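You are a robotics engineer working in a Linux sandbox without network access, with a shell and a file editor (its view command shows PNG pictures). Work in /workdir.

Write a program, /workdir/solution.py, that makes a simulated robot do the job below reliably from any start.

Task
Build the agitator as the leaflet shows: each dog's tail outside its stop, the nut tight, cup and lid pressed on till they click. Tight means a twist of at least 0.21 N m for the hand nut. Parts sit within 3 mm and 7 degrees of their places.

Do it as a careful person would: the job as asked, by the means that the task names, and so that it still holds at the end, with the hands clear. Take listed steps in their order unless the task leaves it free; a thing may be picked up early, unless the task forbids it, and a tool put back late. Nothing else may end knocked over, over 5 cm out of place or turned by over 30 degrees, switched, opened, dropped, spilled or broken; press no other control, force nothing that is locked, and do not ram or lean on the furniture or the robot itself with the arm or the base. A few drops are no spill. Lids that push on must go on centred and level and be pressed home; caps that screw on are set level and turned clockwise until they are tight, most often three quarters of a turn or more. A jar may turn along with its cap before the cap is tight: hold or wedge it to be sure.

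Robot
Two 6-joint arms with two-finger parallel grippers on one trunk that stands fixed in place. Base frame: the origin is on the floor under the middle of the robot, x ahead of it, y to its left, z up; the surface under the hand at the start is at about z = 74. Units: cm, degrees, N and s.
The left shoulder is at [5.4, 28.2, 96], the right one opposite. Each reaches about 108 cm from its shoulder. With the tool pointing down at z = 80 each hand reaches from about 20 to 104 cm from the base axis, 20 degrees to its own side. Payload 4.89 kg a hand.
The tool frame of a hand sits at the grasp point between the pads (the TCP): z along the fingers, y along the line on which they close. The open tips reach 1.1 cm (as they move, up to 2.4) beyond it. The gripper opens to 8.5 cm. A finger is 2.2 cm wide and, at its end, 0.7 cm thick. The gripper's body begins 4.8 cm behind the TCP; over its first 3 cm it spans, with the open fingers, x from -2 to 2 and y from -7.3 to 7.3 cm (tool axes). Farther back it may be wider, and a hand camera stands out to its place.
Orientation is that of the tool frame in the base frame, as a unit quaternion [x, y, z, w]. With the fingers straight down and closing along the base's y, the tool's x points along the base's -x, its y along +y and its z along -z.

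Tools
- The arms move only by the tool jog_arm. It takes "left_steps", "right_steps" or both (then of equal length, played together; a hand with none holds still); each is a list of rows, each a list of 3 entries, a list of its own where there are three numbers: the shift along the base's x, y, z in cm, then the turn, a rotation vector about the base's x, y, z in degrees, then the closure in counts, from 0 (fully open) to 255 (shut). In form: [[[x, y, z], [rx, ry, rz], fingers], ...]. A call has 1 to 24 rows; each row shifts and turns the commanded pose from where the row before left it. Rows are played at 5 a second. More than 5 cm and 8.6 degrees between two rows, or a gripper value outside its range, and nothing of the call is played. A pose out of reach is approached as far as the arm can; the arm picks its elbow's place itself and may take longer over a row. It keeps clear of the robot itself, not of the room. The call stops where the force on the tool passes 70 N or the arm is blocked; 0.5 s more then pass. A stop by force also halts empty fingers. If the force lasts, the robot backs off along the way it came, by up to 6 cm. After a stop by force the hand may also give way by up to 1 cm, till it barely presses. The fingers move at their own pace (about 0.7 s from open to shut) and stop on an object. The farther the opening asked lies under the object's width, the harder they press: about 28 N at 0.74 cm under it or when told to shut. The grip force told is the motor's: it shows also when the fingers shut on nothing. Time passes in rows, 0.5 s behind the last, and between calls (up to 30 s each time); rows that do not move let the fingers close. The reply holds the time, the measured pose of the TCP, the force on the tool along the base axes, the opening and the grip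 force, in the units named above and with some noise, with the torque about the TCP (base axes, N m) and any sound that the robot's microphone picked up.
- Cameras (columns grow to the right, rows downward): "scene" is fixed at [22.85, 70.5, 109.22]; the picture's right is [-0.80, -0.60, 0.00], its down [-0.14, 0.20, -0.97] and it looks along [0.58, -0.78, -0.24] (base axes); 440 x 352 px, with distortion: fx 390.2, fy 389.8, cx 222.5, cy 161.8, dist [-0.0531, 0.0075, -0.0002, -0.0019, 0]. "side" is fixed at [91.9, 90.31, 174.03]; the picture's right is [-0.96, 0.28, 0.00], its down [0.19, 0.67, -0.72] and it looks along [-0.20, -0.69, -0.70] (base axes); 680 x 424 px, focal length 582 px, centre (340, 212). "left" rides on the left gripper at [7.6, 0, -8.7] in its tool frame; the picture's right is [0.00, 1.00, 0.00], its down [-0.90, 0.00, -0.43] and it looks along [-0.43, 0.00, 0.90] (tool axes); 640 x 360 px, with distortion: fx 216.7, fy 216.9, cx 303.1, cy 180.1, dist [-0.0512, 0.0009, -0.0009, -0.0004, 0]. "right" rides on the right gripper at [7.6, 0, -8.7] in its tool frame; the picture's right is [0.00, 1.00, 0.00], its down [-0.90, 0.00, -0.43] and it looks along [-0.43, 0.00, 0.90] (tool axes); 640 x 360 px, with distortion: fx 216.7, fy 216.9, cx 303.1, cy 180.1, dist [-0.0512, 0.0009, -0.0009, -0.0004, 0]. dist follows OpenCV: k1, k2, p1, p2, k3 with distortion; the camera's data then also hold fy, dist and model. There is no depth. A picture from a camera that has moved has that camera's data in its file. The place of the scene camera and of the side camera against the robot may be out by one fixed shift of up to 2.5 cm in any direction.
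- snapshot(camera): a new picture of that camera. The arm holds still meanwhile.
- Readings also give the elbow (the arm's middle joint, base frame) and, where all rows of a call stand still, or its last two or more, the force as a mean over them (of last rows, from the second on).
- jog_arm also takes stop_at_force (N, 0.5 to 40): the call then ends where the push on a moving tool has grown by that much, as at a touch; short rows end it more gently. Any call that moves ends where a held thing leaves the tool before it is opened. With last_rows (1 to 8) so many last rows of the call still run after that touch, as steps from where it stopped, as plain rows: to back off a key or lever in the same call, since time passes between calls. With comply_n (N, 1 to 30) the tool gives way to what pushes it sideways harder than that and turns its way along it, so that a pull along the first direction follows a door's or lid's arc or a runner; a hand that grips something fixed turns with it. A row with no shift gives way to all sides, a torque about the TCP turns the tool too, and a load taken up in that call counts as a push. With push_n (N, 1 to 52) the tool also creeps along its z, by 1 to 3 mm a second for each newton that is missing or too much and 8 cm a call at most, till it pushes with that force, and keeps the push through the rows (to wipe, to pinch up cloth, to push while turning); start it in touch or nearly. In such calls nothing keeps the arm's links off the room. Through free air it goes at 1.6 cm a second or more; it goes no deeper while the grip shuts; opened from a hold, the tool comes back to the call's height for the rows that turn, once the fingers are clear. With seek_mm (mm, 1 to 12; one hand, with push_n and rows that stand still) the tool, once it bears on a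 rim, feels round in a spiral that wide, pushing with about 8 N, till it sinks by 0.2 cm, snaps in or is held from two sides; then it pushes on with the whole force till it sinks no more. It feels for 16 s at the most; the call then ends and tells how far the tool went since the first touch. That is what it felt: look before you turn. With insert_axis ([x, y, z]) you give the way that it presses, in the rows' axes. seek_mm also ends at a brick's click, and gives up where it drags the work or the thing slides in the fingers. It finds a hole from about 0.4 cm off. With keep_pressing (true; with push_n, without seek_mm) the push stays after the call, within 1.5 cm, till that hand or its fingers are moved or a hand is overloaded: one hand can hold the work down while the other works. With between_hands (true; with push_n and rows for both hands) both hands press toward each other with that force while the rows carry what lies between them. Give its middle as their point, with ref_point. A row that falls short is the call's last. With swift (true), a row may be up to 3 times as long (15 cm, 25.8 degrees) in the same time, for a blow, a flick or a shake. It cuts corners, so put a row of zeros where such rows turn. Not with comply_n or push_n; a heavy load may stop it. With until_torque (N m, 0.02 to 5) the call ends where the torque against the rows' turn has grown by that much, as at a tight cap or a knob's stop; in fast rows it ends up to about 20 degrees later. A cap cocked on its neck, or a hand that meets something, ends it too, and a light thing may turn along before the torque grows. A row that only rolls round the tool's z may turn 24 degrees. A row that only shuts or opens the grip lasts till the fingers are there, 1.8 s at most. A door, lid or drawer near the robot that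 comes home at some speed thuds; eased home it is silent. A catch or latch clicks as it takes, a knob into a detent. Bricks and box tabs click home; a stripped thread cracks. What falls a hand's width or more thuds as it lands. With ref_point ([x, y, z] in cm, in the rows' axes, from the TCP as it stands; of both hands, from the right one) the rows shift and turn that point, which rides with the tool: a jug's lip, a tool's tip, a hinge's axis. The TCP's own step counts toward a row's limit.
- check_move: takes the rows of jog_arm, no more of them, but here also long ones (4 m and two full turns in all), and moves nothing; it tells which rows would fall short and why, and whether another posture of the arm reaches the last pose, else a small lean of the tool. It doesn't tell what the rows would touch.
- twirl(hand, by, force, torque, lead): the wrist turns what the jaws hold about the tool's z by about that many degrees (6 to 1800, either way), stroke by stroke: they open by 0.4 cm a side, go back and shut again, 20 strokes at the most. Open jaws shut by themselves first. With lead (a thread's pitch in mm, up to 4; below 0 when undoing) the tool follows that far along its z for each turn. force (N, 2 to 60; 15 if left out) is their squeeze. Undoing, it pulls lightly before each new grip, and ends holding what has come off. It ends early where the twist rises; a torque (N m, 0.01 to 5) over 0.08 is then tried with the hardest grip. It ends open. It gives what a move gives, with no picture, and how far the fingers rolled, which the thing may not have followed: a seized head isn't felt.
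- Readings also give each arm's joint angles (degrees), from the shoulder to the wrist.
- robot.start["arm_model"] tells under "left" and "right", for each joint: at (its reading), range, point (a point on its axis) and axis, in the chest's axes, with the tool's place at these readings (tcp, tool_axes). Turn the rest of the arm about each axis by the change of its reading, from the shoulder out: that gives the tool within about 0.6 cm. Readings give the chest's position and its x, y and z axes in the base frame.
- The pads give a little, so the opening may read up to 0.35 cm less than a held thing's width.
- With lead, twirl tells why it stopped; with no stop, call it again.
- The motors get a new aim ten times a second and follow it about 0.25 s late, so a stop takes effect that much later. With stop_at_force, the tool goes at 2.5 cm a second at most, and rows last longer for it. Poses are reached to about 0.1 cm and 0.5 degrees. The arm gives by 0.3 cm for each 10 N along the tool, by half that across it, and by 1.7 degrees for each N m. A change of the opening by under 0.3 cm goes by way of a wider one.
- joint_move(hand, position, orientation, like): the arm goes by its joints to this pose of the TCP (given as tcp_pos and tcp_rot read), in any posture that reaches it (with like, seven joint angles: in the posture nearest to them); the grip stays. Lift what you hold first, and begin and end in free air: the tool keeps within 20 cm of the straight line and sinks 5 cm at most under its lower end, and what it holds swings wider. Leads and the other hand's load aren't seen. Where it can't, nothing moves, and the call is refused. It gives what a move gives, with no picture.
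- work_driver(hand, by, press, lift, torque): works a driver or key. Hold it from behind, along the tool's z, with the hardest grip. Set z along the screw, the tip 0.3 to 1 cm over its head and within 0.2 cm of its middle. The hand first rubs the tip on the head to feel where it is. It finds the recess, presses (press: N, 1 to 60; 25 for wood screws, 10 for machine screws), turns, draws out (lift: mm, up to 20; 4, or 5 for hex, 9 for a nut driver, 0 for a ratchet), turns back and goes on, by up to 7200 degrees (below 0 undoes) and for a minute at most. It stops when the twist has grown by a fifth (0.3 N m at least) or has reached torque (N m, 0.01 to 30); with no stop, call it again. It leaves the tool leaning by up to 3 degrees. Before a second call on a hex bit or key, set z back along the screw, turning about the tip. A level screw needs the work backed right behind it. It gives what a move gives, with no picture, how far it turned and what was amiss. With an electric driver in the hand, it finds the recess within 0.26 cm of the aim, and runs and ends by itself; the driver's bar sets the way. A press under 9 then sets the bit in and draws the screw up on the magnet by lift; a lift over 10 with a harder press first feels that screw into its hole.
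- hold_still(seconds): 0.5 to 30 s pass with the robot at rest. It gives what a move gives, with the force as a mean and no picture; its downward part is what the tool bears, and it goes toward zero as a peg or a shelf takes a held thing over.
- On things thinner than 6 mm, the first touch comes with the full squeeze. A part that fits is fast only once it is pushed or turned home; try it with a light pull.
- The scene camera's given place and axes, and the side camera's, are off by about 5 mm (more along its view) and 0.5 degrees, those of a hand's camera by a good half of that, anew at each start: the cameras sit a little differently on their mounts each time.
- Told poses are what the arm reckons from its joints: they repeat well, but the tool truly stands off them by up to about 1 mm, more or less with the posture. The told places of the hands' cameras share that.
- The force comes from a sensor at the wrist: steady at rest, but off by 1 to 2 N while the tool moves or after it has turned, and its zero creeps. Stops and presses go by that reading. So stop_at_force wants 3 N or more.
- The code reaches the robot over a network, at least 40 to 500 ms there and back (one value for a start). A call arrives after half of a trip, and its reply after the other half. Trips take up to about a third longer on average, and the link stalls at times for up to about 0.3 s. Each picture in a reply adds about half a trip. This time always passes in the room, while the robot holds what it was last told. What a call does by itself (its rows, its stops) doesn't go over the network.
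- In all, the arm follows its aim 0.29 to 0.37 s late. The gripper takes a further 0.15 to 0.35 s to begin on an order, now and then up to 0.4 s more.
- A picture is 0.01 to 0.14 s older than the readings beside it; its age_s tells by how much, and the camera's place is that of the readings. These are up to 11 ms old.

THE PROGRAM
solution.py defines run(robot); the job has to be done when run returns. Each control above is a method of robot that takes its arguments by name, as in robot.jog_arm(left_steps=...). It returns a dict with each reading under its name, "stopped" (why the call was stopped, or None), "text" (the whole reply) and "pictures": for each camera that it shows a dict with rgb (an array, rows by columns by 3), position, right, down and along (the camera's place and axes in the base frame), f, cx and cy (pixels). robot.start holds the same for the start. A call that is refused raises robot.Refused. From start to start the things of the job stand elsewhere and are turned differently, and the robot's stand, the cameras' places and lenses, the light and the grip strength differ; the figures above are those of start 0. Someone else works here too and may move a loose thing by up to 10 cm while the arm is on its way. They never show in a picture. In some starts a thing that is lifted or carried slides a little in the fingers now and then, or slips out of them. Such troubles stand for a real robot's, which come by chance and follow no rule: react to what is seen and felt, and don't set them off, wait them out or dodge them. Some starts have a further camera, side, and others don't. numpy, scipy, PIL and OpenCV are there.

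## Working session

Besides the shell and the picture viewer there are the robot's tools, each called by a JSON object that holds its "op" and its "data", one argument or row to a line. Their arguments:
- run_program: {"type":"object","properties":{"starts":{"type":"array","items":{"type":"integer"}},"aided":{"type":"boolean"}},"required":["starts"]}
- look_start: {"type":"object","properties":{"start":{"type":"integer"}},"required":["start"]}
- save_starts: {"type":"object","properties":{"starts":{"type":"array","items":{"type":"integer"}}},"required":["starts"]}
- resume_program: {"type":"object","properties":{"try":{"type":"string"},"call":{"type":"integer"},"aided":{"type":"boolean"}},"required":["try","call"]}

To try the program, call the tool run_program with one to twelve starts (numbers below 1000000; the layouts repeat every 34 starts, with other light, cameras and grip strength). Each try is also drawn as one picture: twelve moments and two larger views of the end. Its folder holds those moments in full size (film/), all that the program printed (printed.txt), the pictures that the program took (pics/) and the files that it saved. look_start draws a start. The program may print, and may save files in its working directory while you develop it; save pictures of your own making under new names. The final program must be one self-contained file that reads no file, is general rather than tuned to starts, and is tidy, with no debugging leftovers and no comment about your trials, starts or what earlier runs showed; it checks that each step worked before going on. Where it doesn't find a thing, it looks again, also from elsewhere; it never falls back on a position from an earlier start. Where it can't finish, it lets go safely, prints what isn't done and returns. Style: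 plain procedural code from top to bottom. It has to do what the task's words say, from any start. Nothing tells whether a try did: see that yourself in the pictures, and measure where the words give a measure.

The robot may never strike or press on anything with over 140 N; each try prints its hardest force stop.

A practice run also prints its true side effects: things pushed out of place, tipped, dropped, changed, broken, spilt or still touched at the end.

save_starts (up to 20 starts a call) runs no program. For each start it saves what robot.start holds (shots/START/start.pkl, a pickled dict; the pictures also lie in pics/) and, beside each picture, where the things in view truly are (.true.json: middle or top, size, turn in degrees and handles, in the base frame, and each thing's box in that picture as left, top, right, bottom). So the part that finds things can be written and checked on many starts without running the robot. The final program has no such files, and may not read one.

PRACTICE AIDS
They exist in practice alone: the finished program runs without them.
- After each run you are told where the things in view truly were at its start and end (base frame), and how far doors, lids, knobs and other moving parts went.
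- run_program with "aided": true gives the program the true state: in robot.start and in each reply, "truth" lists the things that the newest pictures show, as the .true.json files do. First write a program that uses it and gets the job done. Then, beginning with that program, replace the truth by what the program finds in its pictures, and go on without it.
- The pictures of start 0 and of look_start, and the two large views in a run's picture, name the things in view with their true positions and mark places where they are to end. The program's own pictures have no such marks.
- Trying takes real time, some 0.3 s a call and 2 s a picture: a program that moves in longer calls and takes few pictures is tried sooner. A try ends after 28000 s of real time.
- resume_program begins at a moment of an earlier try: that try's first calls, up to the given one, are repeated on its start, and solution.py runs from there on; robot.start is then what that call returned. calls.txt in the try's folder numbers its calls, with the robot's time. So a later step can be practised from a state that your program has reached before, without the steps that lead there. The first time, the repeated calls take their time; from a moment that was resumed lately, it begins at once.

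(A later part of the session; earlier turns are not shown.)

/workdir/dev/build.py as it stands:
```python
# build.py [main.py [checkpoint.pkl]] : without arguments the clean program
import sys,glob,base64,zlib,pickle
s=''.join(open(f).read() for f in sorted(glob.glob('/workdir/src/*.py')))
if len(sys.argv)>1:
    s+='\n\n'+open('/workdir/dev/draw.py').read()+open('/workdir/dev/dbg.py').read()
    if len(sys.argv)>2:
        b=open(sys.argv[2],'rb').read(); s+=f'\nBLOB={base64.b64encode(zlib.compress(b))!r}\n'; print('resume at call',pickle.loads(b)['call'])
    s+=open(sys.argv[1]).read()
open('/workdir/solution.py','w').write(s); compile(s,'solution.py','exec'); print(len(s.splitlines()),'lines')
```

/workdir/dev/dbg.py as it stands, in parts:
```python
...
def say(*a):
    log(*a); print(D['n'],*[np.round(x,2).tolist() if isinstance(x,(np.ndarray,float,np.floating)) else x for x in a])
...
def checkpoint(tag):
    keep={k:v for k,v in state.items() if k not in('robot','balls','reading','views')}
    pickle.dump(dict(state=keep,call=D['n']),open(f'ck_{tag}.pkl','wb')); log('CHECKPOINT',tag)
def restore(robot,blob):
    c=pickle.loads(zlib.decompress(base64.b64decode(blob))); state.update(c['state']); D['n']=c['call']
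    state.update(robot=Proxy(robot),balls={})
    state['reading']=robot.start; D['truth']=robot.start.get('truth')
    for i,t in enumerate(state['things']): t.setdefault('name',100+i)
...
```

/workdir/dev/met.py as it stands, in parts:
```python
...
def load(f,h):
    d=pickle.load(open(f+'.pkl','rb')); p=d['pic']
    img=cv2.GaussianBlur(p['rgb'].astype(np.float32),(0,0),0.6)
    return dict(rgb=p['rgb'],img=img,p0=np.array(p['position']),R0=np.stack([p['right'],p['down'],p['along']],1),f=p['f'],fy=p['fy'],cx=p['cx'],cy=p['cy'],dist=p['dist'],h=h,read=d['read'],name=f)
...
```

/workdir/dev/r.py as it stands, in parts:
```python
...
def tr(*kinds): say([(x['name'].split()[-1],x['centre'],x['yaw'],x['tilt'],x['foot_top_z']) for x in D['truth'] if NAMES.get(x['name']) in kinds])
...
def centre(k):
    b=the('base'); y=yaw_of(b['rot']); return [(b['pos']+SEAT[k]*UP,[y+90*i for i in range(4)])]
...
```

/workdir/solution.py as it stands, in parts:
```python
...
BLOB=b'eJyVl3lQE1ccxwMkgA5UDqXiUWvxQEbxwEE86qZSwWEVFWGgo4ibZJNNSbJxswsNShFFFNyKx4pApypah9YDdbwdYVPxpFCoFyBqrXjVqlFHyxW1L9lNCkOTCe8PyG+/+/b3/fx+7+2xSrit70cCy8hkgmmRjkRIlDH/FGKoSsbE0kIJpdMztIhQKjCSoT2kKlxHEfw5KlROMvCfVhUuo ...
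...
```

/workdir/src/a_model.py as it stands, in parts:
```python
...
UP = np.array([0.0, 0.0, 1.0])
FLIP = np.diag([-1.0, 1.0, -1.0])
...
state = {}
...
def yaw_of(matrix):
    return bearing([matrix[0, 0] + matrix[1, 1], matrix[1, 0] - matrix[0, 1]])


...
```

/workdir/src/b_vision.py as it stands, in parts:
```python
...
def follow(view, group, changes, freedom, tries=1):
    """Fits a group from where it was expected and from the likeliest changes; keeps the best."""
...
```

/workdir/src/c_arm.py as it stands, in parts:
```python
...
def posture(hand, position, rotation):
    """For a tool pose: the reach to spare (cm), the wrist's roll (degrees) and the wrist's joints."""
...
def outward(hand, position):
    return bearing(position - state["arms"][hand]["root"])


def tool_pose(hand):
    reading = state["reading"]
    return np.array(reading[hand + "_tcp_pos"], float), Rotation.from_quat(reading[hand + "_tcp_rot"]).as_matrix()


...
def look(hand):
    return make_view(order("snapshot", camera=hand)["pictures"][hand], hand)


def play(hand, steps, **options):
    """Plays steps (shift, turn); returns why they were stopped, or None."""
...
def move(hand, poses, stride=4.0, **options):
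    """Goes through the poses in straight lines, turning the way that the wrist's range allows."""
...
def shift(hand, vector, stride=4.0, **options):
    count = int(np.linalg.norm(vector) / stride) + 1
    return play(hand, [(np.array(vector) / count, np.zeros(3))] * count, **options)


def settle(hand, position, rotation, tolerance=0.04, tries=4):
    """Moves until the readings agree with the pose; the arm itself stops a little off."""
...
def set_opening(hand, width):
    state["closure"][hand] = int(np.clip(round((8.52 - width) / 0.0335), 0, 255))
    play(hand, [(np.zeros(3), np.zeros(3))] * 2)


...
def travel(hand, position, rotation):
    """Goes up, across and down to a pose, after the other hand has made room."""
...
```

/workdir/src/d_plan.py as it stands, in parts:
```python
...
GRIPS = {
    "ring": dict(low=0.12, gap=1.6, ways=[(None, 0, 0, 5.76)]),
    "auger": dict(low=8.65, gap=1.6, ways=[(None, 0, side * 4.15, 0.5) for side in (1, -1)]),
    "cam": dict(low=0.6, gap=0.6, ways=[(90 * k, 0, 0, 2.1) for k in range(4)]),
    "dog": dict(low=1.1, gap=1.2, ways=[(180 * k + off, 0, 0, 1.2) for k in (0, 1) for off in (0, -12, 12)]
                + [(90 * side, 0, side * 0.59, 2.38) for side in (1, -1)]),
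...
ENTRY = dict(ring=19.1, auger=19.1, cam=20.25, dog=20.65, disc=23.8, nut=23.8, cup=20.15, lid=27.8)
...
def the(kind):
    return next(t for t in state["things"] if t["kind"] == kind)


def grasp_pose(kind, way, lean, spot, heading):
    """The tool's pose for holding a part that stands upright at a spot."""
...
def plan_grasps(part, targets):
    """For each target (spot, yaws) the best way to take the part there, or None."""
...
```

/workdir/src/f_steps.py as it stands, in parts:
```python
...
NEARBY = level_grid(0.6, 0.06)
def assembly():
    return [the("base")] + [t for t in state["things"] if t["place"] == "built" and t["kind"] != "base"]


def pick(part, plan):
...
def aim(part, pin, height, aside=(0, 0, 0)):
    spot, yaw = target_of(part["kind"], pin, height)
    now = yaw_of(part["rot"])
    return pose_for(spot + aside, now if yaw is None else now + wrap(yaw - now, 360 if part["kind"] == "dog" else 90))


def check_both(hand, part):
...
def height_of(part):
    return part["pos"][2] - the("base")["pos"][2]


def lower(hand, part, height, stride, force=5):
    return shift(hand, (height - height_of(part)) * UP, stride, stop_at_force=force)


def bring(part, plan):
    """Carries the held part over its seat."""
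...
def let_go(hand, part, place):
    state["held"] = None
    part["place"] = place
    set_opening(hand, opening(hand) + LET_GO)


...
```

```bash
cd /workdir && cut -c1-260 runs/011_start0/log.txt | tail -48; ls runs/011_start0/*.jpg
```

```text
[208  355.2]    jog_arm l 3 [0.0, 0.0, -1.05] [0.0, 0.0, 0.0] 255 {'stop_at_force': 6} -> [82.49, -3.5, 102.95] F [1.1, 0.4, -0.6] T [-0.05, 0.14, -0.02] w 2.56 27.7  
[208  355.2] CHECKPOINT disc_over
[209  355.2] look 005 left noise 2.09 mount [7.73, 0.05, -8.62]
[209  355.2] fit 005 base table by [0.0, 0.01, -0.01] [0.0, 0.0, 0.1] at [82.75, -3.49, 74.83] [0.0, 0.0] -91.7 agree [0.5, 480.0]  err [-0.05, 0.11, -0.07] 0.3 tilt 0
[209  355.2] fit 005 disc hand by [0.01, 0.04, -0.01] [0.1, 0.3, -0.1] at [82.8, -3.44, 99.12] [0.1, 0.3] 117.3 agree [0.67, 84.0]  err [-0.1, 0.16, 0.02] -1.7 tilt 0
[210  356.8]    jog_arm l 1 [-0.06, -0.05, -0.1] [-0.1, -0.3, 0.0] 255  -> [82.42, -3.55, 102.83] F [0.7, 0.8, 0.2] T [-0.11, 0.12, -0.03] w 2.56 27.6  
[211  359.6]    jog_arm l 10 [0.0, 0.0, -0.98] [0.0, 0.0, 0.0] 255 {'stop_at_force': 4} -> [82.45, -3.54, 101.83] F [-0.4, -0.6, -0.9] T [0.07, -0.07, 0.03] w 2.56 28.1  
[211  359.6] inserted 23.18
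[212  362.4]    jog_arm l 10 [0.0, 0.0, -1.98] [0.0, 0.0, 0.0] 255 {'stop_at_force': 4} -> [82.46, -3.53, 99.81] F [0.6, 0.2, 0.4] T [-0.02, 0.14, -0.02] w 2.56 27.9  
[212  362.4] 21.16
[213  365.4]    jog_arm l 11 [0.0, 0.0, -1.06] [0.0, 0.0, 0.0] 255 {'stop_at_force': 4} -> [82.48, -3.55, 99.1] F [-0.7, 0.4, 0.2] T [-0.09, -0.21, -0.01] w 2.56 27.9 STOP stopped in row 11 (left hand): the force on the tool changed by as much as was asked; th
[213  365.4] seat 20.45
[214  367.1]    jog_arm l 2 [0.0, 0.0, 0.0] [0.0, 0.0, 0.0] 161  -> [82.48, -3.55, 99.1] F [-0.7, 0.2, -0.9] T [-0.04, -0.15, 0.0] w 3.16 0.0  
[215  368.3]    jog_arm l 2 [0.0, 0.0, 5.0] [0.0, 0.0, 0.0] 161  -> [82.37, -3.51, 104.05] F [-0.3, -0.5, -1.3] T [0.05, -0.11, 0.01] w 3.16 0.1  
[216  368.3] look 006 left noise 2.13 mount [7.72, 0.02, -8.65]
[216  368.3] fit 006 base table by [-0.01, -0.02, -0.01] [0.0, 0.0, -0.1] at [82.74, -3.52, 74.82] [0.0, 0.0] -91.8 agree [0.58, 422.0]  err [-0.06, 0.08, -0.08] 0.2 tilt 0
[216  368.3] fit 006 disc built by [-0.06, 0.02, 0.03] [0.0, 0.0, -0.0] at [82.69, -3.5, 95.34] [0.0, 0.0] 117.4 agree [0.62, 119.0]  err [-0.11, 0.1, 0.04] -1.6 tilt 0
[216  368.3] [('base', [82.8, -3.6, 86.8], -92.0, 0, [74.9, 98.7]), ('disc', [82.8, -3.6, 96.4], 119.0, 0, [95.3, 97.5])]
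[216  368.3] [('cam', [82.9, -3.6, 94.7], 178.0, 0, [93.9, 95.5]), ('dog', [80.1, -4.1, 95.2], 180.0, 0, [94.3, 96.1]), ('dog', [82.4, -0.9, 95.2], 88.0, 0, [94.3, 96.1]), ('dog', [85.6, -3.1, 95.2], -3.0, 0, [94.3, 96.1]), ('dog', [83.4, -6.4, 95.2], -92.0, 0
[216  368.3] CHECKPOINT disc
[216  368.3] {'cost': 6.30721420386174, 'hand': 'left', 'way': (None, 0, 0, 2.76), 'lean': 20, 'pick': np.float64(9.858061026728691), 'put': np.float64(-15.668916244673593), 'target': 0}
[217  372.8]    jog_arm l 16 [-10.56, 39.52, -20.37] [0.1, -0.2, 25.7] 124  -> [71.88, 35.96, 83.78] F [0.2, 0.3, -0.1] T [-0.04, 0.03, -0.06] w 4.36 0.1  
[218  372.8] look 007 left noise 2.05 mount [7.76, 0.05, -8.59]
[218  372.8] fit 007 nut table by [-0.15, 0.08, -0.0] [0.0, 0.0, -0.0] at [71.91, 36.13, 74.9] [0.0, 0.0] 169.0 agree [0.52, 59.0]  err [-0.19, 0.13, -0.0] -0.0 tilt 0
[219  374.1]    jog_arm l 1 [-0.22, 0.13, -3.9] [0.2, 0.1, -0.0] 124  -> [71.64, 36.08, 79.81] F [0.9, 0.1, 0.1] T [-0.01, 0.12, -0.04] w 4.36 0.1  
[220  374.1] look 008 left noise 2.08 mount [7.72, 0.08, -8.64]
[220  374.1] fit 008 nut table by [0.0, 0.01, 0.0] [0.0, 0.0, -0.0] at [71.91, 36.14, 74.9] [0.0, 0.0] 169.0 agree [0.48, 59.0]  err [-0.19, 0.14, 0.0] -0.0 tilt 0
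[221  376.8]    jog_arm l 8 [0.0, 0.0, -2.12] [0.0, 0.0, 0.0] 124 {'stop_at_force': 6} -> [71.65, 36.11, 77.7] F [-1.3, -0.2, 0.1] T [0.03, -0.17, 0.01] w 4.36 0.1  
[222  378.6]    jog_arm l 2 [0.0, 0.0, 0.0] [0.0, 0.0, 0.0] 255  -> [71.64, 36.11, 77.7] F [-1.2, -0.4, 0.5] T [0.04, -0.15, 0.01] w 2.8 28.5  
[223  380.0]    jog_arm l 3 [0.0, 0.0, 1.0] [0.0, 0.0, 0.0] 255  -> [71.62, 36.12, 78.66] F [-1.0, 0.1, -0.3] T [-0.01, -0.14, -0.03] w 2.8 27.6  
[224  380.0] look 009 left noise 2.04 mount [7.71, 0.06, -8.6]
[224  380.0] fit 009 nut hand by [0.12, 0.2, -0.04] [-1.2, 2.2, -0.5] at [72.01, 36.37, 75.82] [-1.2, 2.2] 168.5 agree [0.39, 35.0]  err [0.01, 0.17, -0.08] 0.5 tilt 0
[225  384.7]    jog_arm l 18 [10.54, -39.7, 24.27] [0.7, -2.4, -25.5] 255  -> [82.13, -3.66, 102.96] F [-1.6, -0.3, -0.1] T [0.04, -0.22, 0.08] w 2.8 28.2  
[226  384.7] look 010 left noise 2.14 mount [7.73, 0.05, -8.59]
[226  384.7] fit 010 base table by [-0.0, 0.02, -0.01] [0.0, 0.0, 0.0] at [82.74, -3.5, 74.81] [0.0, 0.0] -91.8 agree [0.55, 410.0]  err [-0.06, 0.1, -0.09] 0.2 tilt 0
[226  384.7] fit 010 nut hand by [0.12, -0.01, -0.03] [2.7, 6.0, 0.4] at [82.83, -3.61, 100.12] [2.6, 6.1] 143.5 agree [0.46, 34.0]  err [0.23, 0.09, 0.02] 0.5 tilt 2
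[227  386.3]    jog_arm l 1 [-0.39, 0.24, -0.09] [-2.6, -6.1, 0.0] 255  -> [81.78, -3.38, 102.84] F [-1.9, -1.4, -1.5] T [0.17, -0.34, 0.17] w 2.8 28.1  
[228  387.5]    jog_arm l 2 [0.0, 0.0, -0.98] [0.0, 0.0, 0.0] 255 {'stop_at_force': 6} -> [81.81, -3.38, 101.88] F [0.9, 0.4, 0.2] T [-0.05, 0.13, -0.04] w 2.8 27.9  
[229  387.5] look 011 left noise 2.14 mount [7.74, 0.03, -8.64]
[229  387.5] fit 011 base table by [0.02, -0.01, -0.03] [0.0, 0.0, -0.1] at [82.76, -3.51, 74.78] [0.0, 0.0] -91.8 agree [0.55, 401.0]  err [-0.04, 0.09, -0.12] 0.2 tilt 0
[229  387.5] fit 011 nut hand by [0.23, -0.14, -0.11] [0.3, -1.5, 1.7] at [83.04, -3.58, 99.02] [0.4, -1.5] 145.2 agree [0.51, 35.0]  err [0.54, 0.02, 0.12] 2.2 tilt 9
[230  389.0]    jog_arm l 1 [-0.21, 0.1, -0.01] [-0.4, 1.5, 0.0] 255  -> [81.62, -3.28, 101.88] F [0.7, 0.9, -0.2] T [-0.12, 0.09, -0.07] w 2.8 27.4  
[230  389.0] CHECKPOINT nut_over
[231  391.6]    jog_arm l 23 [0.0, 0.0, -2.21] [0.0, 0.0, 0.0] 255 {'stop_at_force': 4} -> [81.65, -3.28, 101.35] F [-0.1, -0.2, 2.4] T [0.06, 0.04, 0.02] w 2.8 28.1 STOP stopped in row 10 (left hand): the force on the tool changed by as much as was asked; the
[231  391.6] stopped in row 10 (left hand): the force on the tool changed by as much as was asked; the commanded pose now lies on the row's line, as far along as the tool got 23.68
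[232  391.6] look 012 left noise 2.14 mount [7.75, 0.03, -8.66]
[232  391.6] [('base', [82.8, -3.6, 86.8], -92.0, 0, [74.9, 98.7]), ('disc', [82.8, -3.6, 96.4], 119.0, 0, [95.3, 97.5]), ('nut', [82.3, -3.5, 99.4], 143.0, 8, [98.4, 100.4])]
[232  391.6] CHECKPOINT nut_touch
runs/011_start0/o001.jpg
runs/011_start0/o002.jpg
runs/011_start0/o003.jpg
runs/011_start0/o004.jpg
runs/011_start0/o005.jpg
runs/011_start0/o006.jpg
runs/011_start0/o007.jpg
runs/011_start0/o008.jpg
runs/011_start0/o009.jpg
runs/011_start0/o010.jpg
runs/011_start0/o011.jpg
```

```bash
cd /workdir && python - <<'E'
import cv2,numpy as np,pickle
ims=[]
for i in (8,9,10,11):
    a=cv2.imread(f'runs/011_start0/o{i:03d}.jpg'); ims.append(cv2.resize(a[240:560,440:780],None,fx=1.5,fy=1.5,interpolation=cv2.INTER_CUBIC))
raw=[]
for i in (8,9,10,11):
    d=pickle.load(open(f'runs/011_start0/v{i:03d}.pkl','rb')); a=d['pic']['rgb'][120:280,220:390,::-1].astype(np.float32); a=(255*np.clip(a/np.percentile(a,99.5),0,1)**.6).astype(np.uint8)
    raw.append(cv2.resize(a,None,fx=3,fy=3,interpolation=cv2.INTER_CUBIC))
cv2.imwrite('m.png',np.vstack([np.hstack(ims),np.hstack(raw)]))
E
```

```text
(no output)
```

View /workdir/m.png

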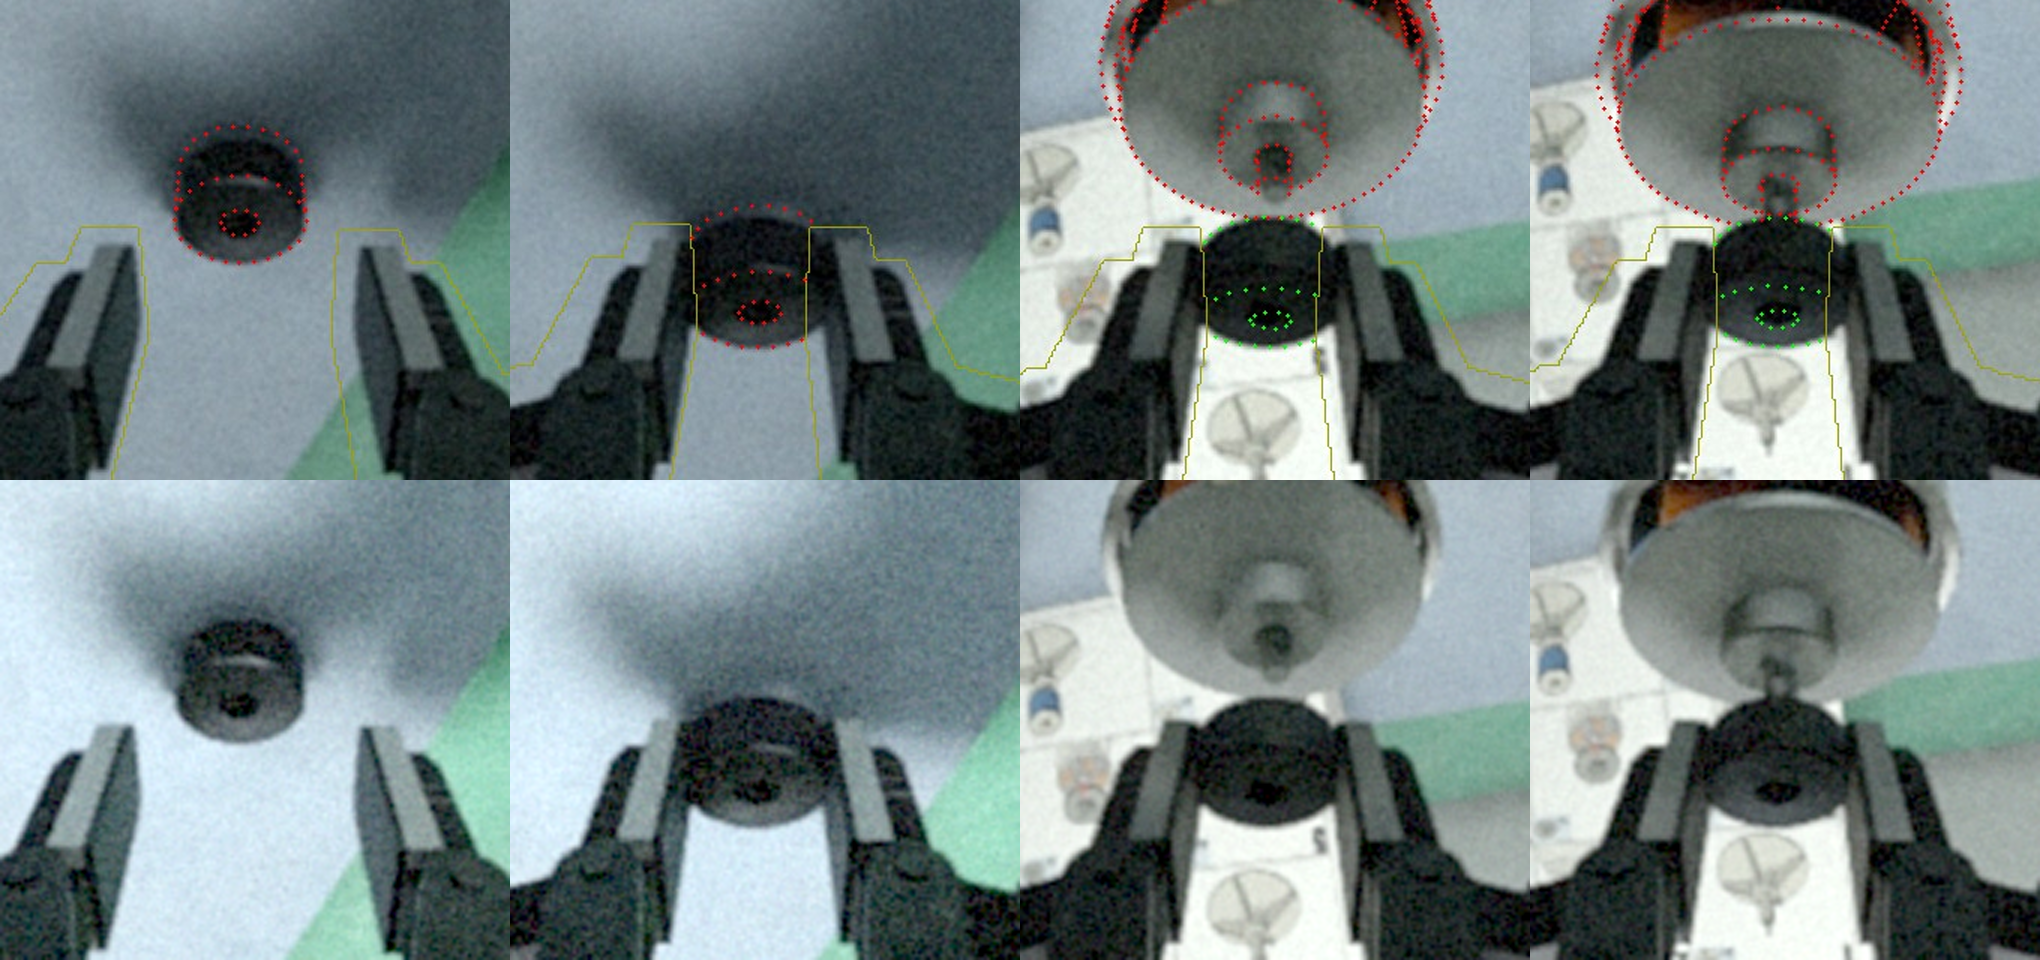

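```bash
cd /workdir && cat dev/rlib.py - > dev/r.py <<'E'
def watch_held(view): return 1
def run(robot):
    restore(robot,BLOB)
    p=the('nut'); tg=centre('nut'); plan=min((q for q in plan_grasps(p,tg) if q),key=lambda q:q['cost']); say(plan); h=plan['hand']
    pick(p,plan); bring(p,plan); check_both(h,p); settle(h,*aim(p,0,ENTRY['nut']+.4)); checkpoint('nut_over'); tr('nut','disc','base')
    say(lower(h,p,22.0,0.1,4),height_of(p)); look(h); tr('nut','disc','base'); checkpoint('nut_touch')
    pos,R=tool_pose(h); ref=(p['pos']-pos).tolist()
    for k in range(2):
        pos,R=tool_pose(h); ref=(p['pos']+.8*UP-pos).tolist()
        play(h,[(np.zeros(3),np.array([0,0,-5.]))]*5,ref_point=ref); look(h); tr('nut','base'); say(p['pos'],state['reading']['text'][-300:])
E
python dev/build.py dev/r.py runs/011_start0/ck_disc.pkl
```

```text
resume at call 216
960 lines
```

{"op": "resume_program", "data": {
  "try": "011_start0",
  "call": 216,
  "aided": true
}}

```text
start 0: the program ran to its end; ended at 399 s after 23 calls; force stops 0; side effects: agit nut is still touched; picture: runs/012_start0/film.png
truly, at the start (base frame, cm): agitator base middle [82.8, -3.6, 86.8], turned -92.0 degrees; thrust ring middle [72.4, 15.2, 75.3], turned -92.0 degrees; auger middle [93.0, 27.3, 79.7], turned -91.0 degrees; dog cam middle [71.8, -27.4, 75.7], turned 166.0 degrees; drive dog middle [65.7, -33.7, 75.8], turned 94.0 degrees; drive dog middle [72.5, -41.2, 75.8], turned -54.0 degrees; drive dog middle [69.5, -34.5, 75.8], turned -10.0 degrees; drive dog middle [83.0, -47.0, 75.8], turned 165.0 degrees; retainer disc middle [71.1, 25.0, 76.0], turned 134.0 degrees; hand nut middle [72.1, 36.0, 75.7], turned 169.0 degrees; softener cup middle [86.3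, -24.6, 79.1], turned 174.0 degrees; cup lid middle [84.9, -36.8, 76.1], turned 0.0 degrees
truly, at the end (base frame, cm): agitator base middle [82.8, -3.6, 86.8], turned -92.0 degrees; thrust ring middle [82.8, -3.6, 84.8], turned -105.0 degrees; auger middle [82.8, -3.6, 90.1], turned -111.0 degrees; dog cam middle [82.9, -3.6, 94.7], turned 178.0 degrees; drive dog middle [80.1, -4.1, 95.2], turned 180.0 degrees; drive dog middle [82.4, -0.9, 95.2], turned 88.0 degrees; drive dog middle [85.6, -3.1, 95.2], turned -3.0 degrees; drive dog middle [83.4, -6.3, 95.2], turned -92.0 degrees; retainer disc middle [82.8, -3.6, 96.4], turned 119.0 degrees; hand nut middle [82.8, -3.6, 99.0], turned 93.0 degrees; softener cup middle [86.3, -24.6, 79.1], turned 174.0 degrees; cup lid middle [84.9, -36.8, 76.1], turned 0.0 degrees; agitator kit board middle [90.8, -3.8, 74.9], turned -92.0 degrees; leaflet middle [107.3, -26.8, 88.2], turned -92.0 degrees
216 {'cost': 6.30721420386174, 'hand': 'left', 'way': (None, 0, 0, 2.76), 'lean': 20, 'pick': np.float64(9.858061026728691), 'put': np.float64(-15.668916244673593), 'target': 0}
233 [('base', [82.8, -3.6, 86.8], -92.0, 0, [74.9, 98.7]), ('disc', [82.8, -3.6, 96.4], 119.0, 0, [95.3, 97.5]), ('nut', [82.9, -3.5, 99.8], 143.0, 1, [99.0, 100.6])]
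234 stopped in row 9 (left hand): the force on the tool changed by as much as was asked; the commanded pose now lies on the row's line, as far along as the tool got 23.48
235 [('base', [82.8, -3.6, 86.8], -92.0, 0, [74.9, 98.7]), ('disc', [82.8, -3.6, 96.4], 119.0, 0, [95.3, 97.5]), ('nut', [82.8, -3.6, 99.0], 143.0, 0, [98.2, 99.8])]
237 [('base', [82.8, -3.6, 86.8], -92.0, 0, [74.9, 98.7]), ('nut', [82.8, -3.6, 99.0], 118.0, 0, [98.2, 99.8])]
237 [82.73, -3.48, 98.23] r_width: 2.96
right_gripper_force: 0.0
right_joint angles: [-17.9, 4.3, 0.0, 90.6, 95.1, 89.9, -14.6]
right_elbow: [9.3, -42.31, 138.38]
left joints allow a turn about the tool's z of: [150.0, -190.0]
chest position: [-0.01, -0.0, 96.0]
chest axes: [[1.0, 0.0, 0.0], [0.0, 1.0, 0.0], [0.0, 0.0, 1.0]]
239 [('base', [82.8, -3.6, 86.8], -92.0, 0, [74.9, 98.7]), ('nut', [82.8, -3.6, 99.0], 93.0, 0, [98.2, 99.8])]
239 [82.77, -3.43, 98.25] r_width: 2.96
right_gripper_force: 0.2
right_joint angles: [-17.9, 4.3, 0.0, 90.6, 95.1, 89.9, -14.6]
right_elbow: [9.3, -42.31, 138.38]
left joints allow a turn about the tool's z of: [130.0, -220.0]
chest position: [-0.01, -0.0, 96.0]
chest axes: [[1.0, 0.0, 0.0], [0.0, 1.0, 0.0], [0.0, 0.0, 1.0]]
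```

```bash
cd /workdir && cut -c1-330 runs/012_start0/log.txt | grep -v "^left\|^right\|^chest" | tail -28
```

```text
[223  379.8]    jog_arm l 3 [0.0, 0.0, 1.0] [0.0, 0.0, 0.0] 255  -> [71.57, 36.07, 78.75] F [-0.5, 0.7, 0.1] T [-0.09, -0.05, -0.05] w 2.8 27.9  
[224  379.8] look 003 left noise 2.05 mount [7.72, 0.08, -8.6]
[225  384.6]    jog_arm l 18 [10.85, -39.5, 24.27] [0.0, 0.0, -25.7] 255  -> [82.45, -3.44, 103.09] F [-0.7, 0.7, 0.1] T [-0.09, -0.1, 0.02] w 2.8 27.6  
[226  384.6] look 004 left noise 2.12 mount [7.74, 0.04, -8.64]
[226  384.6] fit 004 base table by [0.03, 0.03, -0.01] [0.0, 0.0, 0.1] at [82.77, -3.49, 74.81] [0.0, 0.0] -91.6 agree [0.56, 407.0]  err [-0.03, 0.11, -0.09] 0.4 tilt 0
[227  386.0]    jog_arm l 1 [-0.0, 0.04, 0.0] [0.2, 0.0, 0.0] 255  -> [82.48, -3.35, 103.08] F [-1.8, 0.7, -0.7] T [-0.09, -0.29, 0.03] w 2.8 27.5  
[228  387.4]    jog_arm l 3 [0.0, 0.0, -1.07] [0.0, 0.0, 0.0] 255 {'stop_at_force': 6} -> [82.46, -3.35, 102.03] F [1.0, -0.5, -0.1] T [0.08, 0.13, 0.02] w 2.8 27.7  
[229  387.4] look 005 left noise 2.1 mount [7.76, 0.04, -8.6]
[229  387.4] fit 005 base table by [-0.03, -0.01, -0.03] [0.0, 0.0, -0.1] at [82.74, -3.5, 74.78] [0.0, 0.0] -91.7 agree [0.55, 388.0]  err [-0.06, 0.1, -0.12] 0.3 tilt 0
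[230  388.8]    jog_arm l 1 [-0.04, -0.06, -0.15] [0.1, -0.1, 0.0] 255  -> [82.36, -3.42, 101.8] F [0.8, -0.4, -0.7] T [0.06, 0.08, 0.01] w 2.8 28.0  
[231  389.8]    jog_arm l 1 [0.04, 0.01, 0.06] [0.1, -0.0, 0.0] 255  -> [82.48, -3.43, 101.91] F [-0.3, 0.1, -0.2] T [-0.01, -0.05, 0.01] w 2.8 27.6  
[232  390.8]    jog_arm l 1 [-0.04, 0.02, -0.02] [0.1, -0.0, 0.0] 255  -> [82.46, -3.44, 101.91] F [-0.6, -0.2, 0.0] T [0.02, -0.09, 0.02] w 2.8 27.7  
[233  391.8]    jog_arm l 1 [-0.03, 0.02, -0.02] [0.1, -0.0, 0.0] 255  -> [82.41, -3.38, 101.9] F [0.4, 0.0, 0.0] T [0.0, 0.06, -0.01] w 2.8 28.0  
[233  391.8] CHECKPOINT nut_over
[233  391.8] [('base', [82.8, -3.6, 86.8], -92.0, 0, [74.9, 98.7]), ('disc', [82.8, -3.6, 96.4], 119.0, 0, [95.3, 97.5]), ('nut', [82.9, -3.5, 99.8], 143.0, 1, [99.0, 100.6])]
[234  394.3]    jog_arm l 23 [0.0, 0.0, -2.22] [0.0, 0.0, 0.0] 255 {'stop_at_force': 4} -> [82.36, -3.46, 101.16] F [0.2, -0.8, 0.8] T [-0.05, 0.09, 0.0] w 2.8 28.3 STOP stopped in row 9 (left hand): the force on the tool changed by as much as was asked; the commanded pose now lies on the row's line, as far along as the tool got
[234  394.3] stopped in row 9 (left hand): the force on the tool changed by as much as was asked; the commanded pose now lies on the row's line, as far along as the tool got 23.48
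[235  394.3] look 006 left noise 2.16 mount [7.74, 0.05, -8.6]
[235  394.3] [('base', [82.8, -3.6, 86.8], -92.0, 0, [74.9, 98.7]), ('disc', [82.8, -3.6, 96.4], 119.0, 0, [95.3, 97.5]), ('nut', [82.8, -3.6, 99.0], 143.0, 0, [98.2, 99.8])]
[235  394.3] CHECKPOINT nut_touch
[236  396.3]    jog_arm l 5 [0.0, 0.0, 0.0] [0.0, 0.0, -25.0] 255 {'ref_point': [0.323391085567593, -0.06504532118568518, -2.1016589313309026]} -> [82.46, -3.29, 101.13] F [-1.2, -0.1, -0.9] T [0.07, -0.22, 0.14] w 2.8 27.8  
[237  396.3] look 007 left noise 2.15 mount [7.75, 0.03, -8.62]
[237  396.3] [('base', [82.8, -3.6, 86.8], -92.0, 0, [74.9, 98.7]), ('nut', [82.8, -3.6, 99.0], 118.0, 0, [98.2, 99.8])]
[237  396.3] [82.73, -3.48, 98.23] r_width: 2.96
[238  398.4]    jog_arm l 5 [0.0, 0.0, 0.0] [0.0, 0.0, -25.0] 255 {'ref_point': [0.2658038517524801, -0.192984459852223, -2.101817112165108]} -> [82.61, -3.15, 101.15] F [-1.7, -0.4, -2.5] T [0.04, -0.33, 0.2] w 2.8 27.4  
[239  398.4] look 008 left noise 2.14 mount [7.73, -0.03, -8.6]
[239  398.4] [('base', [82.8, -3.6, 86.8], -92.0, 0, [74.9, 98.7]), ('nut', [82.8, -3.6, 99.0], 93.0, 0, [98.2, 99.8])]
[239  398.4] [82.77, -3.43, 98.25] r_width: 2.96
```

```bash
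cd /workdir && cat dev/rlib.py - > dev/r.py <<'E'
def twist(h): return float(np.dot(state['reading'][h+'_ft_torque'],tool_pose(h)[1][:,2]))
def run(robot):
    restore(robot,BLOB)
    p=the('nut'); h='left'; let_go(h,p,'built'); shift(h,5*UP)
    h='right'; state['closure'][h]=130
    b=the('base'); spot=b['pos']+22.3*UP; way=GRIPS['nut']['ways'][0]; out=outward(h,spot)
    pos,R=grasp_pose('nut',way,0,spot,out+60); say('spare',posture(h,pos,R)[:2])
    travel(h,pos+4*UP,R); v=look(h); follow(v,assembly(),NEARBY,(.5,.5,.1,0,0,2)); spot=b['pos']+22.3*UP
    pos,R=grasp_pose('nut',way,0,spot,out+60); settle(h,pos+3*UP,R); shift(h,-3*UP,.3,stop_at_force=5); checkpoint('around')
    for k in range(22):
        set_opening(h,-1); t0=twist(h)
        s=play(h,[(np.zeros(3),np.array([0,0,-8.]))]*15,until_torque=0.15,push_n=6); say(k,s,'twist',t0,twist(h),'yaw',yaw_of(tool_pose(h)[1]@FLIP),tool_pose(h)[0],state['reading'][h+'_wrist_force'])
        if s: break
        set_opening(h,3.4); move(h,[(pos,R)]); 
        if k%2==0: look(h); tr('nut','base')
    checkpoint('snug'); look(h); tr('nut','base')
E
python dev/build.py dev/r.py runs/012_start0/ck_nut_touch.pkl
```

```text
resume at call 235
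966 lines
```

{"op": "resume_program", "data": {
  "try": "012_start0",
  "call": 235,
  "aided": true
}}

```text
start 0: the program ran to its end; ended at 624 s after 94 calls; force stops 0; side effects: agit retainer is still touched; agit nut is still touched; picture: runs/013_start0/film.png
truly, at the start (base frame, cm): agitator base middle [82.8, -3.6, 86.8], turned -92.0 degrees; thrust ring middle [72.4, 15.2, 75.3], turned -92.0 degrees; auger middle [93.0, 27.3, 79.7], turned -91.0 degrees; dog cam middle [71.8, -27.4, 75.7], turned 166.0 degrees; drive dog middle [65.7, -33.7, 75.8], turned 94.0 degrees; drive dog middle [72.5, -41.2, 75.8], turned -54.0 degrees; drive dog middle [69.5, -34.5, 75.8], turned -10.0 degrees; drive dog middle [83.0, -47.0, 75.8], turned 165.0 degrees; retainer disc middle [71.1, 25.0, 76.0], turned 134.0 degrees; hand nut middle [72.1, 36.0, 75.7], turned 169.0 degrees; softener cup middle [86.3, -24.6, 79.1], turned 174.0 degrees; cup lid middle [84.9, -36.8, 76.1], turned 0.0 degrees
truly, at the end (base frame, cm): agitator base middle [82.9, -3.7, 86.8], turned -97.0 degrees; thrust ring middle [82.9, -3.8, 84.8], turned -111.0 degrees; auger middle [82.9, -3.7, 90.1], turned -116.0 degrees; dog cam middle [82.9, -3.7, 94.7], turned 173.0 degrees; drive dog middle [80.2, -4.0, 95.2], turned 175.0 degrees; drive dog middle [82.7, -1.0, 95.2], turned 82.0 degrees; drive dog middle [83.2, -6.5, 95.2], turned -97.0 degrees; retainer disc middle [82.9, -3.7, 96.4], turned -164.0 degrees; hand nut middle [82.9, -3.7, 98.3], turned 138.0 degrees; softener cup middle [86.3, -24.6, 79.1], turned 174.0 degrees; cup lid middle [84.9, -36.8, 76.1], turned 0.0 degrees; agitator kit board middle [90.8, -3.8, 74.9], turned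 -92.0 degrees; leaflet middle [107.3, -26.8, 88.2], turned -92.0 degrees
-0.03 -0.06 yaw -33.1 [83.03, -3.62, 99.36] [9.3, 4.9, 6.2]
256 2 None twist -0.02 -0.07 yaw -33.24 [82.59, -3.6, 99.3] [8.0, 4.8, 5.2]
259 [('base', [82.8, -3.7, 86.8], -94.0, 0, [74.9, 98.7]), ('nut', [82.8, -3.7, 98.9], 150.0, 0, [98.1, 99.7])]
261 3 None twist -0.01 -0.06 yaw -33.24 [82.73, -3.68, 99.4] [4.6, 3.7, 5.3]
265 4 None twist -0.01 -0.06 yaw -33.35 [82.74, -3.69, 99.3] [5.4, 2.4, 5.2]
268 [('base', [82.8, -3.7, 86.8], -94.0, 0, [74.9, 98.7]), ('nut', [82.8, -3.7, 98.8], -90.0, 0, [98.0, 99.6])]
270 5 None twist -0.03 -0.06 yaw -33.24 [82.78, -3.71, 99.41] [5.5, 1.9, 5.3]
274 6 None twist -0.01 -0.06 yaw -33.35 [82.89, -3.78, 99.32] [7.4, -1.7, 7.0]
277 [('base', [82.8, -3.7, 86.8], -94.0, 0, [74.9, 98.7]), ('nut', [82.8, -3.7, 98.8], 30.0, 0, [98.0, 99.6])]
279 7 None twist -0.01 -0.06 yaw -33.46 [82.7, -3.7, 99.39] [5.3, -5.6, 5.3]
283 8 None twist -0.04 -0.07 yaw -33.46 [82.94, -3.66, 99.33] [7.1, -5.5, 6.1]
286 [('base', [82.7, -3.5, 86.8], -95.0, 0, [74.9, 98.7]), ('nut', [82.7, -3.5, 98.7], 150.0, 0, [97.9, 99.5])]
288 9 None twist -0.02 -0.06 yaw -33.35 [82.75, -3.61, 99.26] [8.4, -3.3, 5.3]
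292 10 None twist -0.01 -0.06 yaw -33.24 [82.75, -3.62, 99.32] [7.5, -3.0, 6.4]
295 [('base', [82.6, -3.5, 86.8], -95.0, 0, [74.9, 98.7]), ('nut', [82.6, -3.5, 98.6], -90.0, 0, [97.8, 99.4])]
297 11 None twist -0.01 -0.06 yaw -33.24 [82.78, -3.6, 99.38] [9.4, -3.6, 7.0]
301 12 None twist 0.0 -0.06 yaw -33.46 [82.78, -3.6, 99.31] [7.2, -3.0, 6.9]
304 [('base', [82.6, -3.5, 86.8], -96.0, 0, [74.9, 98.7]), ('nut', [82.6, -3.5, 98.5], 30.0, 0, [97.7, 99.3])]
306 13 None twist 0.0 -0.06 yaw -33.24 [82.76, -3.58, 99.37] [5.4, -4.7, 4.8]
310 14 None twist -0.04 -0.06 yaw -33.24 [82.75, -3.58, 99.31] [8.1, -2.2, 6.5]
313 [('base', [82.6, -3.5, 86.8], -96.0, 0, [74.9, 98.7]), ('nut', [82.6, -3.5, 98.4], 150.0, 0, [97.6, 99.2])]
315 15 None twist -0.0 -0.06 yaw -33.35 [82.71, -3.53, 99.34] [8.3, -3.2, 5.2]
319 16 None twist -0.01 -0.07 yaw -33.24 [82.75, -3.47, 99.29] [4.7, 2.1, 5.2]
322 [('base', [82.8, -3.5, 86.8], -96.0, 0, [74.9, 98.7]), ('nut', [82.8, -3.5, 98.3], -90.0, 0, [97.5, 99.1])]
324 17 None twist -0.02 -0.15 yaw -32.77 [82.84, -3.61, 99.43] [7.9, 3.7, 5.5]
328 18 stopped in row 4 (right hand): the torque grew by the amount asked; the commanded pose is now the measured one twist 0.0 0.14 yaw 67.16 [82.91, -3.68, 99.35] [0.8, 0.0, 0.7]
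329 [('base', [82.9, -3.7, 86.8], -97.0, 0, [74.9, 98.7]), ('nut', [82.9, -3.7, 98.3], 137.0, 0, [97.5, 99.1])]
```

```bash
cd /workdir && cut -c1-250 runs/013_start0/log.txt | grep -v "^left\|^right\|^chest" | head -30; echo ...; cut -c1-250 runs/013_start0/log.txt | grep -v "^left\|^right\|^chest" | tail -22
```

```text
[236  396.3]    jog_arm l 2 [0.0, 0.0, 0.0] [0.0, 0.0, 0.0] 154  -> [82.46, -3.39, 101.16] F [0.3, -0.6, -0.3] T [0.08, 0.03, 0.03] w 3.4 0.1  
[237  397.6]    jog_arm l 2 [0.0, 0.0, 5.0] [0.0, 0.0, 0.0] 154  -> [82.39, -3.34, 106.09] F [-0.2, -0.3, -0.5] T [0.04, -0.06, 0.01] w 3.4 0.0  
[237  397.6] spare (np.float64(1.8732468413284948), 68.97770183194477)
[238  401.0]    jog_arm l 13 [-22.4, 44.68, 4.81] [2.2, 19.5, 14.9] 154  -> [60.0, 41.27, 110.98] F [-0.1, 1.0, 0.3] T [-0.15, 0.0, -0.03] w 3.4 0.2  
[239  404.7]    jog_arm r 13 [22.79, 41.75, -7.22] [-0.2, 0.1, 90.0] 130  -> [82.71, -3.49, 103.52] F [-0.8, -0.5, -0.1] T [0.06, -0.13, -0.02] w 4.16 0.0  
[240  404.7] look 001 right noise 1.24 mount [7.69, 0.02, -8.66]
[240  404.7] fit 001 base table by [0.06, -0.13, 0.07] [0.0, 0.0, 0.2] at [82.8, -3.63, 74.85] [0.0, 0.0] -91.5 agree [0.62, 467.0]  err [-0.0, -0.03, -0.05] 0.5 tilt 0
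[241  406.2]    jog_arm r 1 [0.09, -0.14, -0.82] [0.0, 0.0, -0.0] 130  -> [82.77, -3.73, 102.7] F [0.0, 0.2, 0.2] T [-0.04, -0.01, -0.01] w 4.16 0.1  
[242  407.2]    jog_arm r 1 [0.02, 0.07, -0.0] [-0.1, 0.0, 0.0] 130  -> [82.78, -3.58, 102.69] F [-0.1, 0.0, -0.3] T [0.0, -0.02, -0.01] w 4.16 0.0  
[243  408.2]    jog_arm r 1 [0.01, -0.03, 0.01] [0.0, 0.0, 0.0] 130  -> [82.79, -3.58, 102.68] F [-0.2, 0.0, -0.1] T [0.0, -0.03, -0.01] w 4.16 0.0  
[244  409.2]    jog_arm r 1 [0.01, -0.03, 0.01] [-0.1, 0.0, 0.0] 130  -> [82.83, -3.68, 102.79] F [-0.3, 0.1, -0.5] T [-0.01, -0.04, -0.02] w 4.16 0.1  
[245  412.2]    jog_arm r 11 [0.0, 0.0, -3.0] [0.0, 0.0, 0.0] 130 {'stop_at_force': 5} -> [82.83, -3.68, 99.77] F [0.0, -0.1, 0.0] T [0.01, 0.0, 0.02] w 4.16 0.0  
[245  412.2] CHECKPOINT around
[246  413.9]    jog_arm r 2 [0.0, 0.0, 0.0] [0.0, 0.0, 0.0] 255  -> [82.83, -3.68, 99.8] F [1.3, 0.2, 1.1] T [0.02, 0.06, 0.01] w 2.76 27.7  
[247  417.7]    jog_arm r 15 [0.0, 0.0, 0.0] [0.0, 0.0, -120.0] 255 {'until_torque': 0.15, 'push_n': 6} -> [82.72, -3.48, 99.76] F [4.2, 3.5, 7.5] T [0.03, 0.86, 0.06] w 2.76 27.8  
[247  417.7] 0 None twist -0.01 -0.06 yaw -33.35 [82.72, -3.48, 99.76] [4.2, 3.5, 7.5]
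[248  419.7]    jog_arm r 2 [0.0, 0.0, 0.0] [0.0, 0.0, 0.0] 153  -> [82.72, -3.48, 99.77] F [5.8, -0.3, 0.0] T [0.11, 0.79, 0.03] w 3.44 0.1  
[249  423.6]    jog_arm r 15 [0.08, -0.15, -0.07] [0.1, -0.0, 120.0] 153  -> [82.97, -3.83, 99.38] F [0.0, -0.1, 0.1] T [0.02, -0.01, 0.01] w 3.44 0.1  
[250  423.6] look 002 right noise 1.21 mount [7.67, 0.02, -8.68]
[250  423.6] [('base', [82.8, -3.6, 86.8], -92.0, 0, [74.9, 98.7]), ('nut', [82.8, -3.6, 99.0], 23.0, 0, [98.2, 99.8])]
[251  425.6]    jog_arm r 2 [0.0, 0.0, 0.0] [0.0, 0.0, 0.0] 255  -> [82.88, -3.81, 99.4] F [-2.6, 0.6, 0.5] T [-0.01, 0.04, 0.03] w 2.72 27.3  
[252  429.7]    jog_arm r 15 [0.0, 0.0, 0.0] [0.0, 0.0, -120.0] 255 {'until_torque': 0.15, 'push_n': 6} -> [83.03, -3.62, 99.36] F [9.3, 4.9, 6.2] T [0.1, 0.75, 0.06] w 2.72 27.6  
[252  429.7] 1 None twist -0.03 -0.06 yaw -33.1 [83.03, -3.62, 99.36] [9.3, 4.9, 6.2]
[253  431.6]    jog_arm r 2 [0.0, 0.0, 0.0] [0.0, 0.0, 0.0] 153  -> [83.04, -3.61, 99.36] F [5.9, 0.1, 0.3] T [0.03, 0.82, 0.03] w 3.4 0.1  
[254  435.4]    jog_arm r 15 [-0.24, -0.02, 0.34] [-0.1, 0.0, 119.7] 153  -> [82.81, -3.88, 99.28] F [2.7, -1.7, 0.2] T [-0.02, -0.04, -0.02] w 3.44 1.3  
[255  437.2]    jog_arm r 2 [0.0, 0.0, 0.0] [0.0, 0.0, 0.0] 255  -> [82.73, -3.89, 99.32] F [2.6, -0.9, 0.4] T [0.04, -0.04, 0.02] w 2.68 27.6  
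[256  441.1]    jog_arm r 15 [0.0, 0.0, 0.0] [0.0, 0.0, -120.0] 255 {'until_torque': 0.15, 'push_n': 6} -> [82.59, -3.6, 99.3] F [8.0, 4.8, 5.2] T [0.0, 0.88, 0.07] w 2.68 27.9  
[256  441.1] 2 None twist -0.02 -0.07 yaw -33.24 [82.59, -3.6, 99.3] [8.0, 4.8, 5.2]
[257  443.1]    jog_arm r 2 [0.0, 0.0, 0.0] [0.0, 0.0, 0.0] 153  -> [82.6, -3.59, 99.3] F [5.5, -0.2, 0.1] T [0.1, 0.75, 0.03] w 3.44 0.1  
[258  446.9]    jog_arm r 15 [0.2, -0.04, 0.4] [0.1, -0.0, 120.0] 153  -> [82.79, -3.84, 99.44] F [-0.1, -0.1, -0.1] T [0.0, -0.04, 0.0] w 3.44 0.1  
...
[315  591.5]    jog_arm r 15 [0.0, 0.0, 0.0] [0.0, 0.0, -120.0] 255 {'until_torque': 0.15, 'push_n': 6} -> [82.71, -3.53, 99.34] F [8.3, -3.2, 5.2] T [-0.06, 0.8, 0.06] w 2.72 27.3  
[315  591.5] 15 None twist -0.0 -0.06 yaw -33.35 [82.71, -3.53, 99.34] [8.3, -3.2, 5.2]
[316  593.5]    jog_arm r 2 [0.0, 0.0, 0.0] [0.0, 0.0, 0.0] 153  -> [82.71, -3.53, 99.34] F [5.5, -0.2, 0.1] T [0.07, 0.76, 0.04] w 3.4 0.0  
[317  597.3]    jog_arm r 15 [0.09, -0.1, 0.36] [-0.0, -0.1, 120.1] 153  -> [82.83, -3.54, 99.28] F [-0.5, -0.1, -0.1] T [0.01, -0.08, 0.01] w 3.4 0.1  
[318  599.0]    jog_arm r 2 [0.0, 0.0, 0.0] [0.0, 0.0, 0.0] 255  -> [82.76, -3.51, 99.33] F [-2.6, 0.2, 0.3] T [0.02, 0.01, 0.01] w 2.76 27.7  
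[319  602.8]    jog_arm r 15 [0.0, 0.0, 0.0] [0.0, 0.0, -120.0] 255 {'until_torque': 0.15, 'push_n': 6} -> [82.75, -3.47, 99.29] F [4.7, 2.1, 5.2] T [0.02, 0.88, 0.07] w 2.76 27.7  
[319  602.8] 16 None twist -0.01 -0.07 yaw -33.24 [82.75, -3.47, 99.29] [4.7, 2.1, 5.2]
[320  604.8]    jog_arm r 2 [0.0, 0.0, 0.0] [0.0, 0.0, 0.0] 153  -> [82.75, -3.47, 99.29] F [6.0, -0.1, 0.3] T [0.08, 0.82, 0.03] w 3.44 0.1  
[321  608.6]    jog_arm r 15 [0.05, -0.16, 0.41] [0.1, -0.2, 120.1] 153  -> [82.83, -3.67, 99.45] F [-0.3, -0.1, -0.3] T [0.01, -0.06, 0.0] w 3.44 0.1  
[322  608.6] look 010 right noise 1.2 mount [7.66, -0.01, -8.67]
[322  608.6] [('base', [82.8, -3.5, 86.8], -96.0, 0, [74.9, 98.7]), ('nut', [82.8, -3.5, 98.3], -90.0, 0, [97.5, 99.1])]
[323  610.5]    jog_arm r 2 [0.0, 0.0, 0.0] [0.0, 0.0, 0.0] 255  -> [82.79, -3.63, 99.47] F [-2.6, 0.2, 0.1] T [0.07, -0.02, 0.02] w 2.68 27.6  
[324  614.3]    jog_arm r 15 [0.0, 0.0, 0.0] [0.0, 0.0, -120.0] 255 {'until_torque': 0.15, 'push_n': 6} -> [82.84, -3.61, 99.43] F [7.9, 3.7, 5.5] T [0.07, 0.91, 0.15] w 2.68 28.0  
[324  614.3] 17 None twist -0.02 -0.15 yaw -32.77 [82.84, -3.61, 99.43] [7.9, 3.7, 5.5]
[325  616.4]    jog_arm r 2 [0.0, 0.0, 0.0] [0.0, 0.0, 0.0] 153  -> [82.84, -3.61, 99.43] F [5.7, -0.1, 0.1] T [0.09, 0.78, 0.03] w 3.36 0.0  
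[326  620.2]    jog_arm r 15 [-0.04, -0.02, 0.27] [-0.1, 0.3, 119.5] 153  -> [82.84, -3.68, 99.4] F [-0.6, -0.3, -0.1] T [0.05, -0.08, 0.01] w 3.36 0.0  
[327  621.8]    jog_arm r 2 [0.0, 0.0, 0.0] [0.0, 0.0, 0.0] 255  -> [82.9, -3.68, 99.4] F [1.9, -1.1, 0.3] T [0.01, -0.18, 0.0] w 2.76 28.2  
[328  623.5]    jog_arm r 15 [0.0, 0.0, 0.0] [0.0, 0.0, -120.0] 255 {'until_torque': 0.15, 'push_n': 6} -> [82.91, -3.68, 99.35] F [0.8, 0.0, 0.7] T [-0.02, 0.05, -0.14] w 2.68 27.0 STOP stopped in row 4 (right hand): the torque grew by the amount as
[328  623.5] 18 stopped in row 4 (right hand): the torque grew by the amount asked; the commanded pose is now the measured one twist 0.0 0.14 yaw 67.16 [82.91, -3.68, 99.35] [0.8, 0.0, 0.7]
[328  623.5] CHECKPOINT snug
[329  623.5] look 011 right noise 1.31 mount [7.69, -0.02, -8.69]
[329  623.5] [('base', [82.9, -3.7, 86.8], -97.0, 0, [74.9, 98.7]), ('nut', [82.9, -3.7, 98.3], 137.0, 0, [97.5, 99.1])]
```

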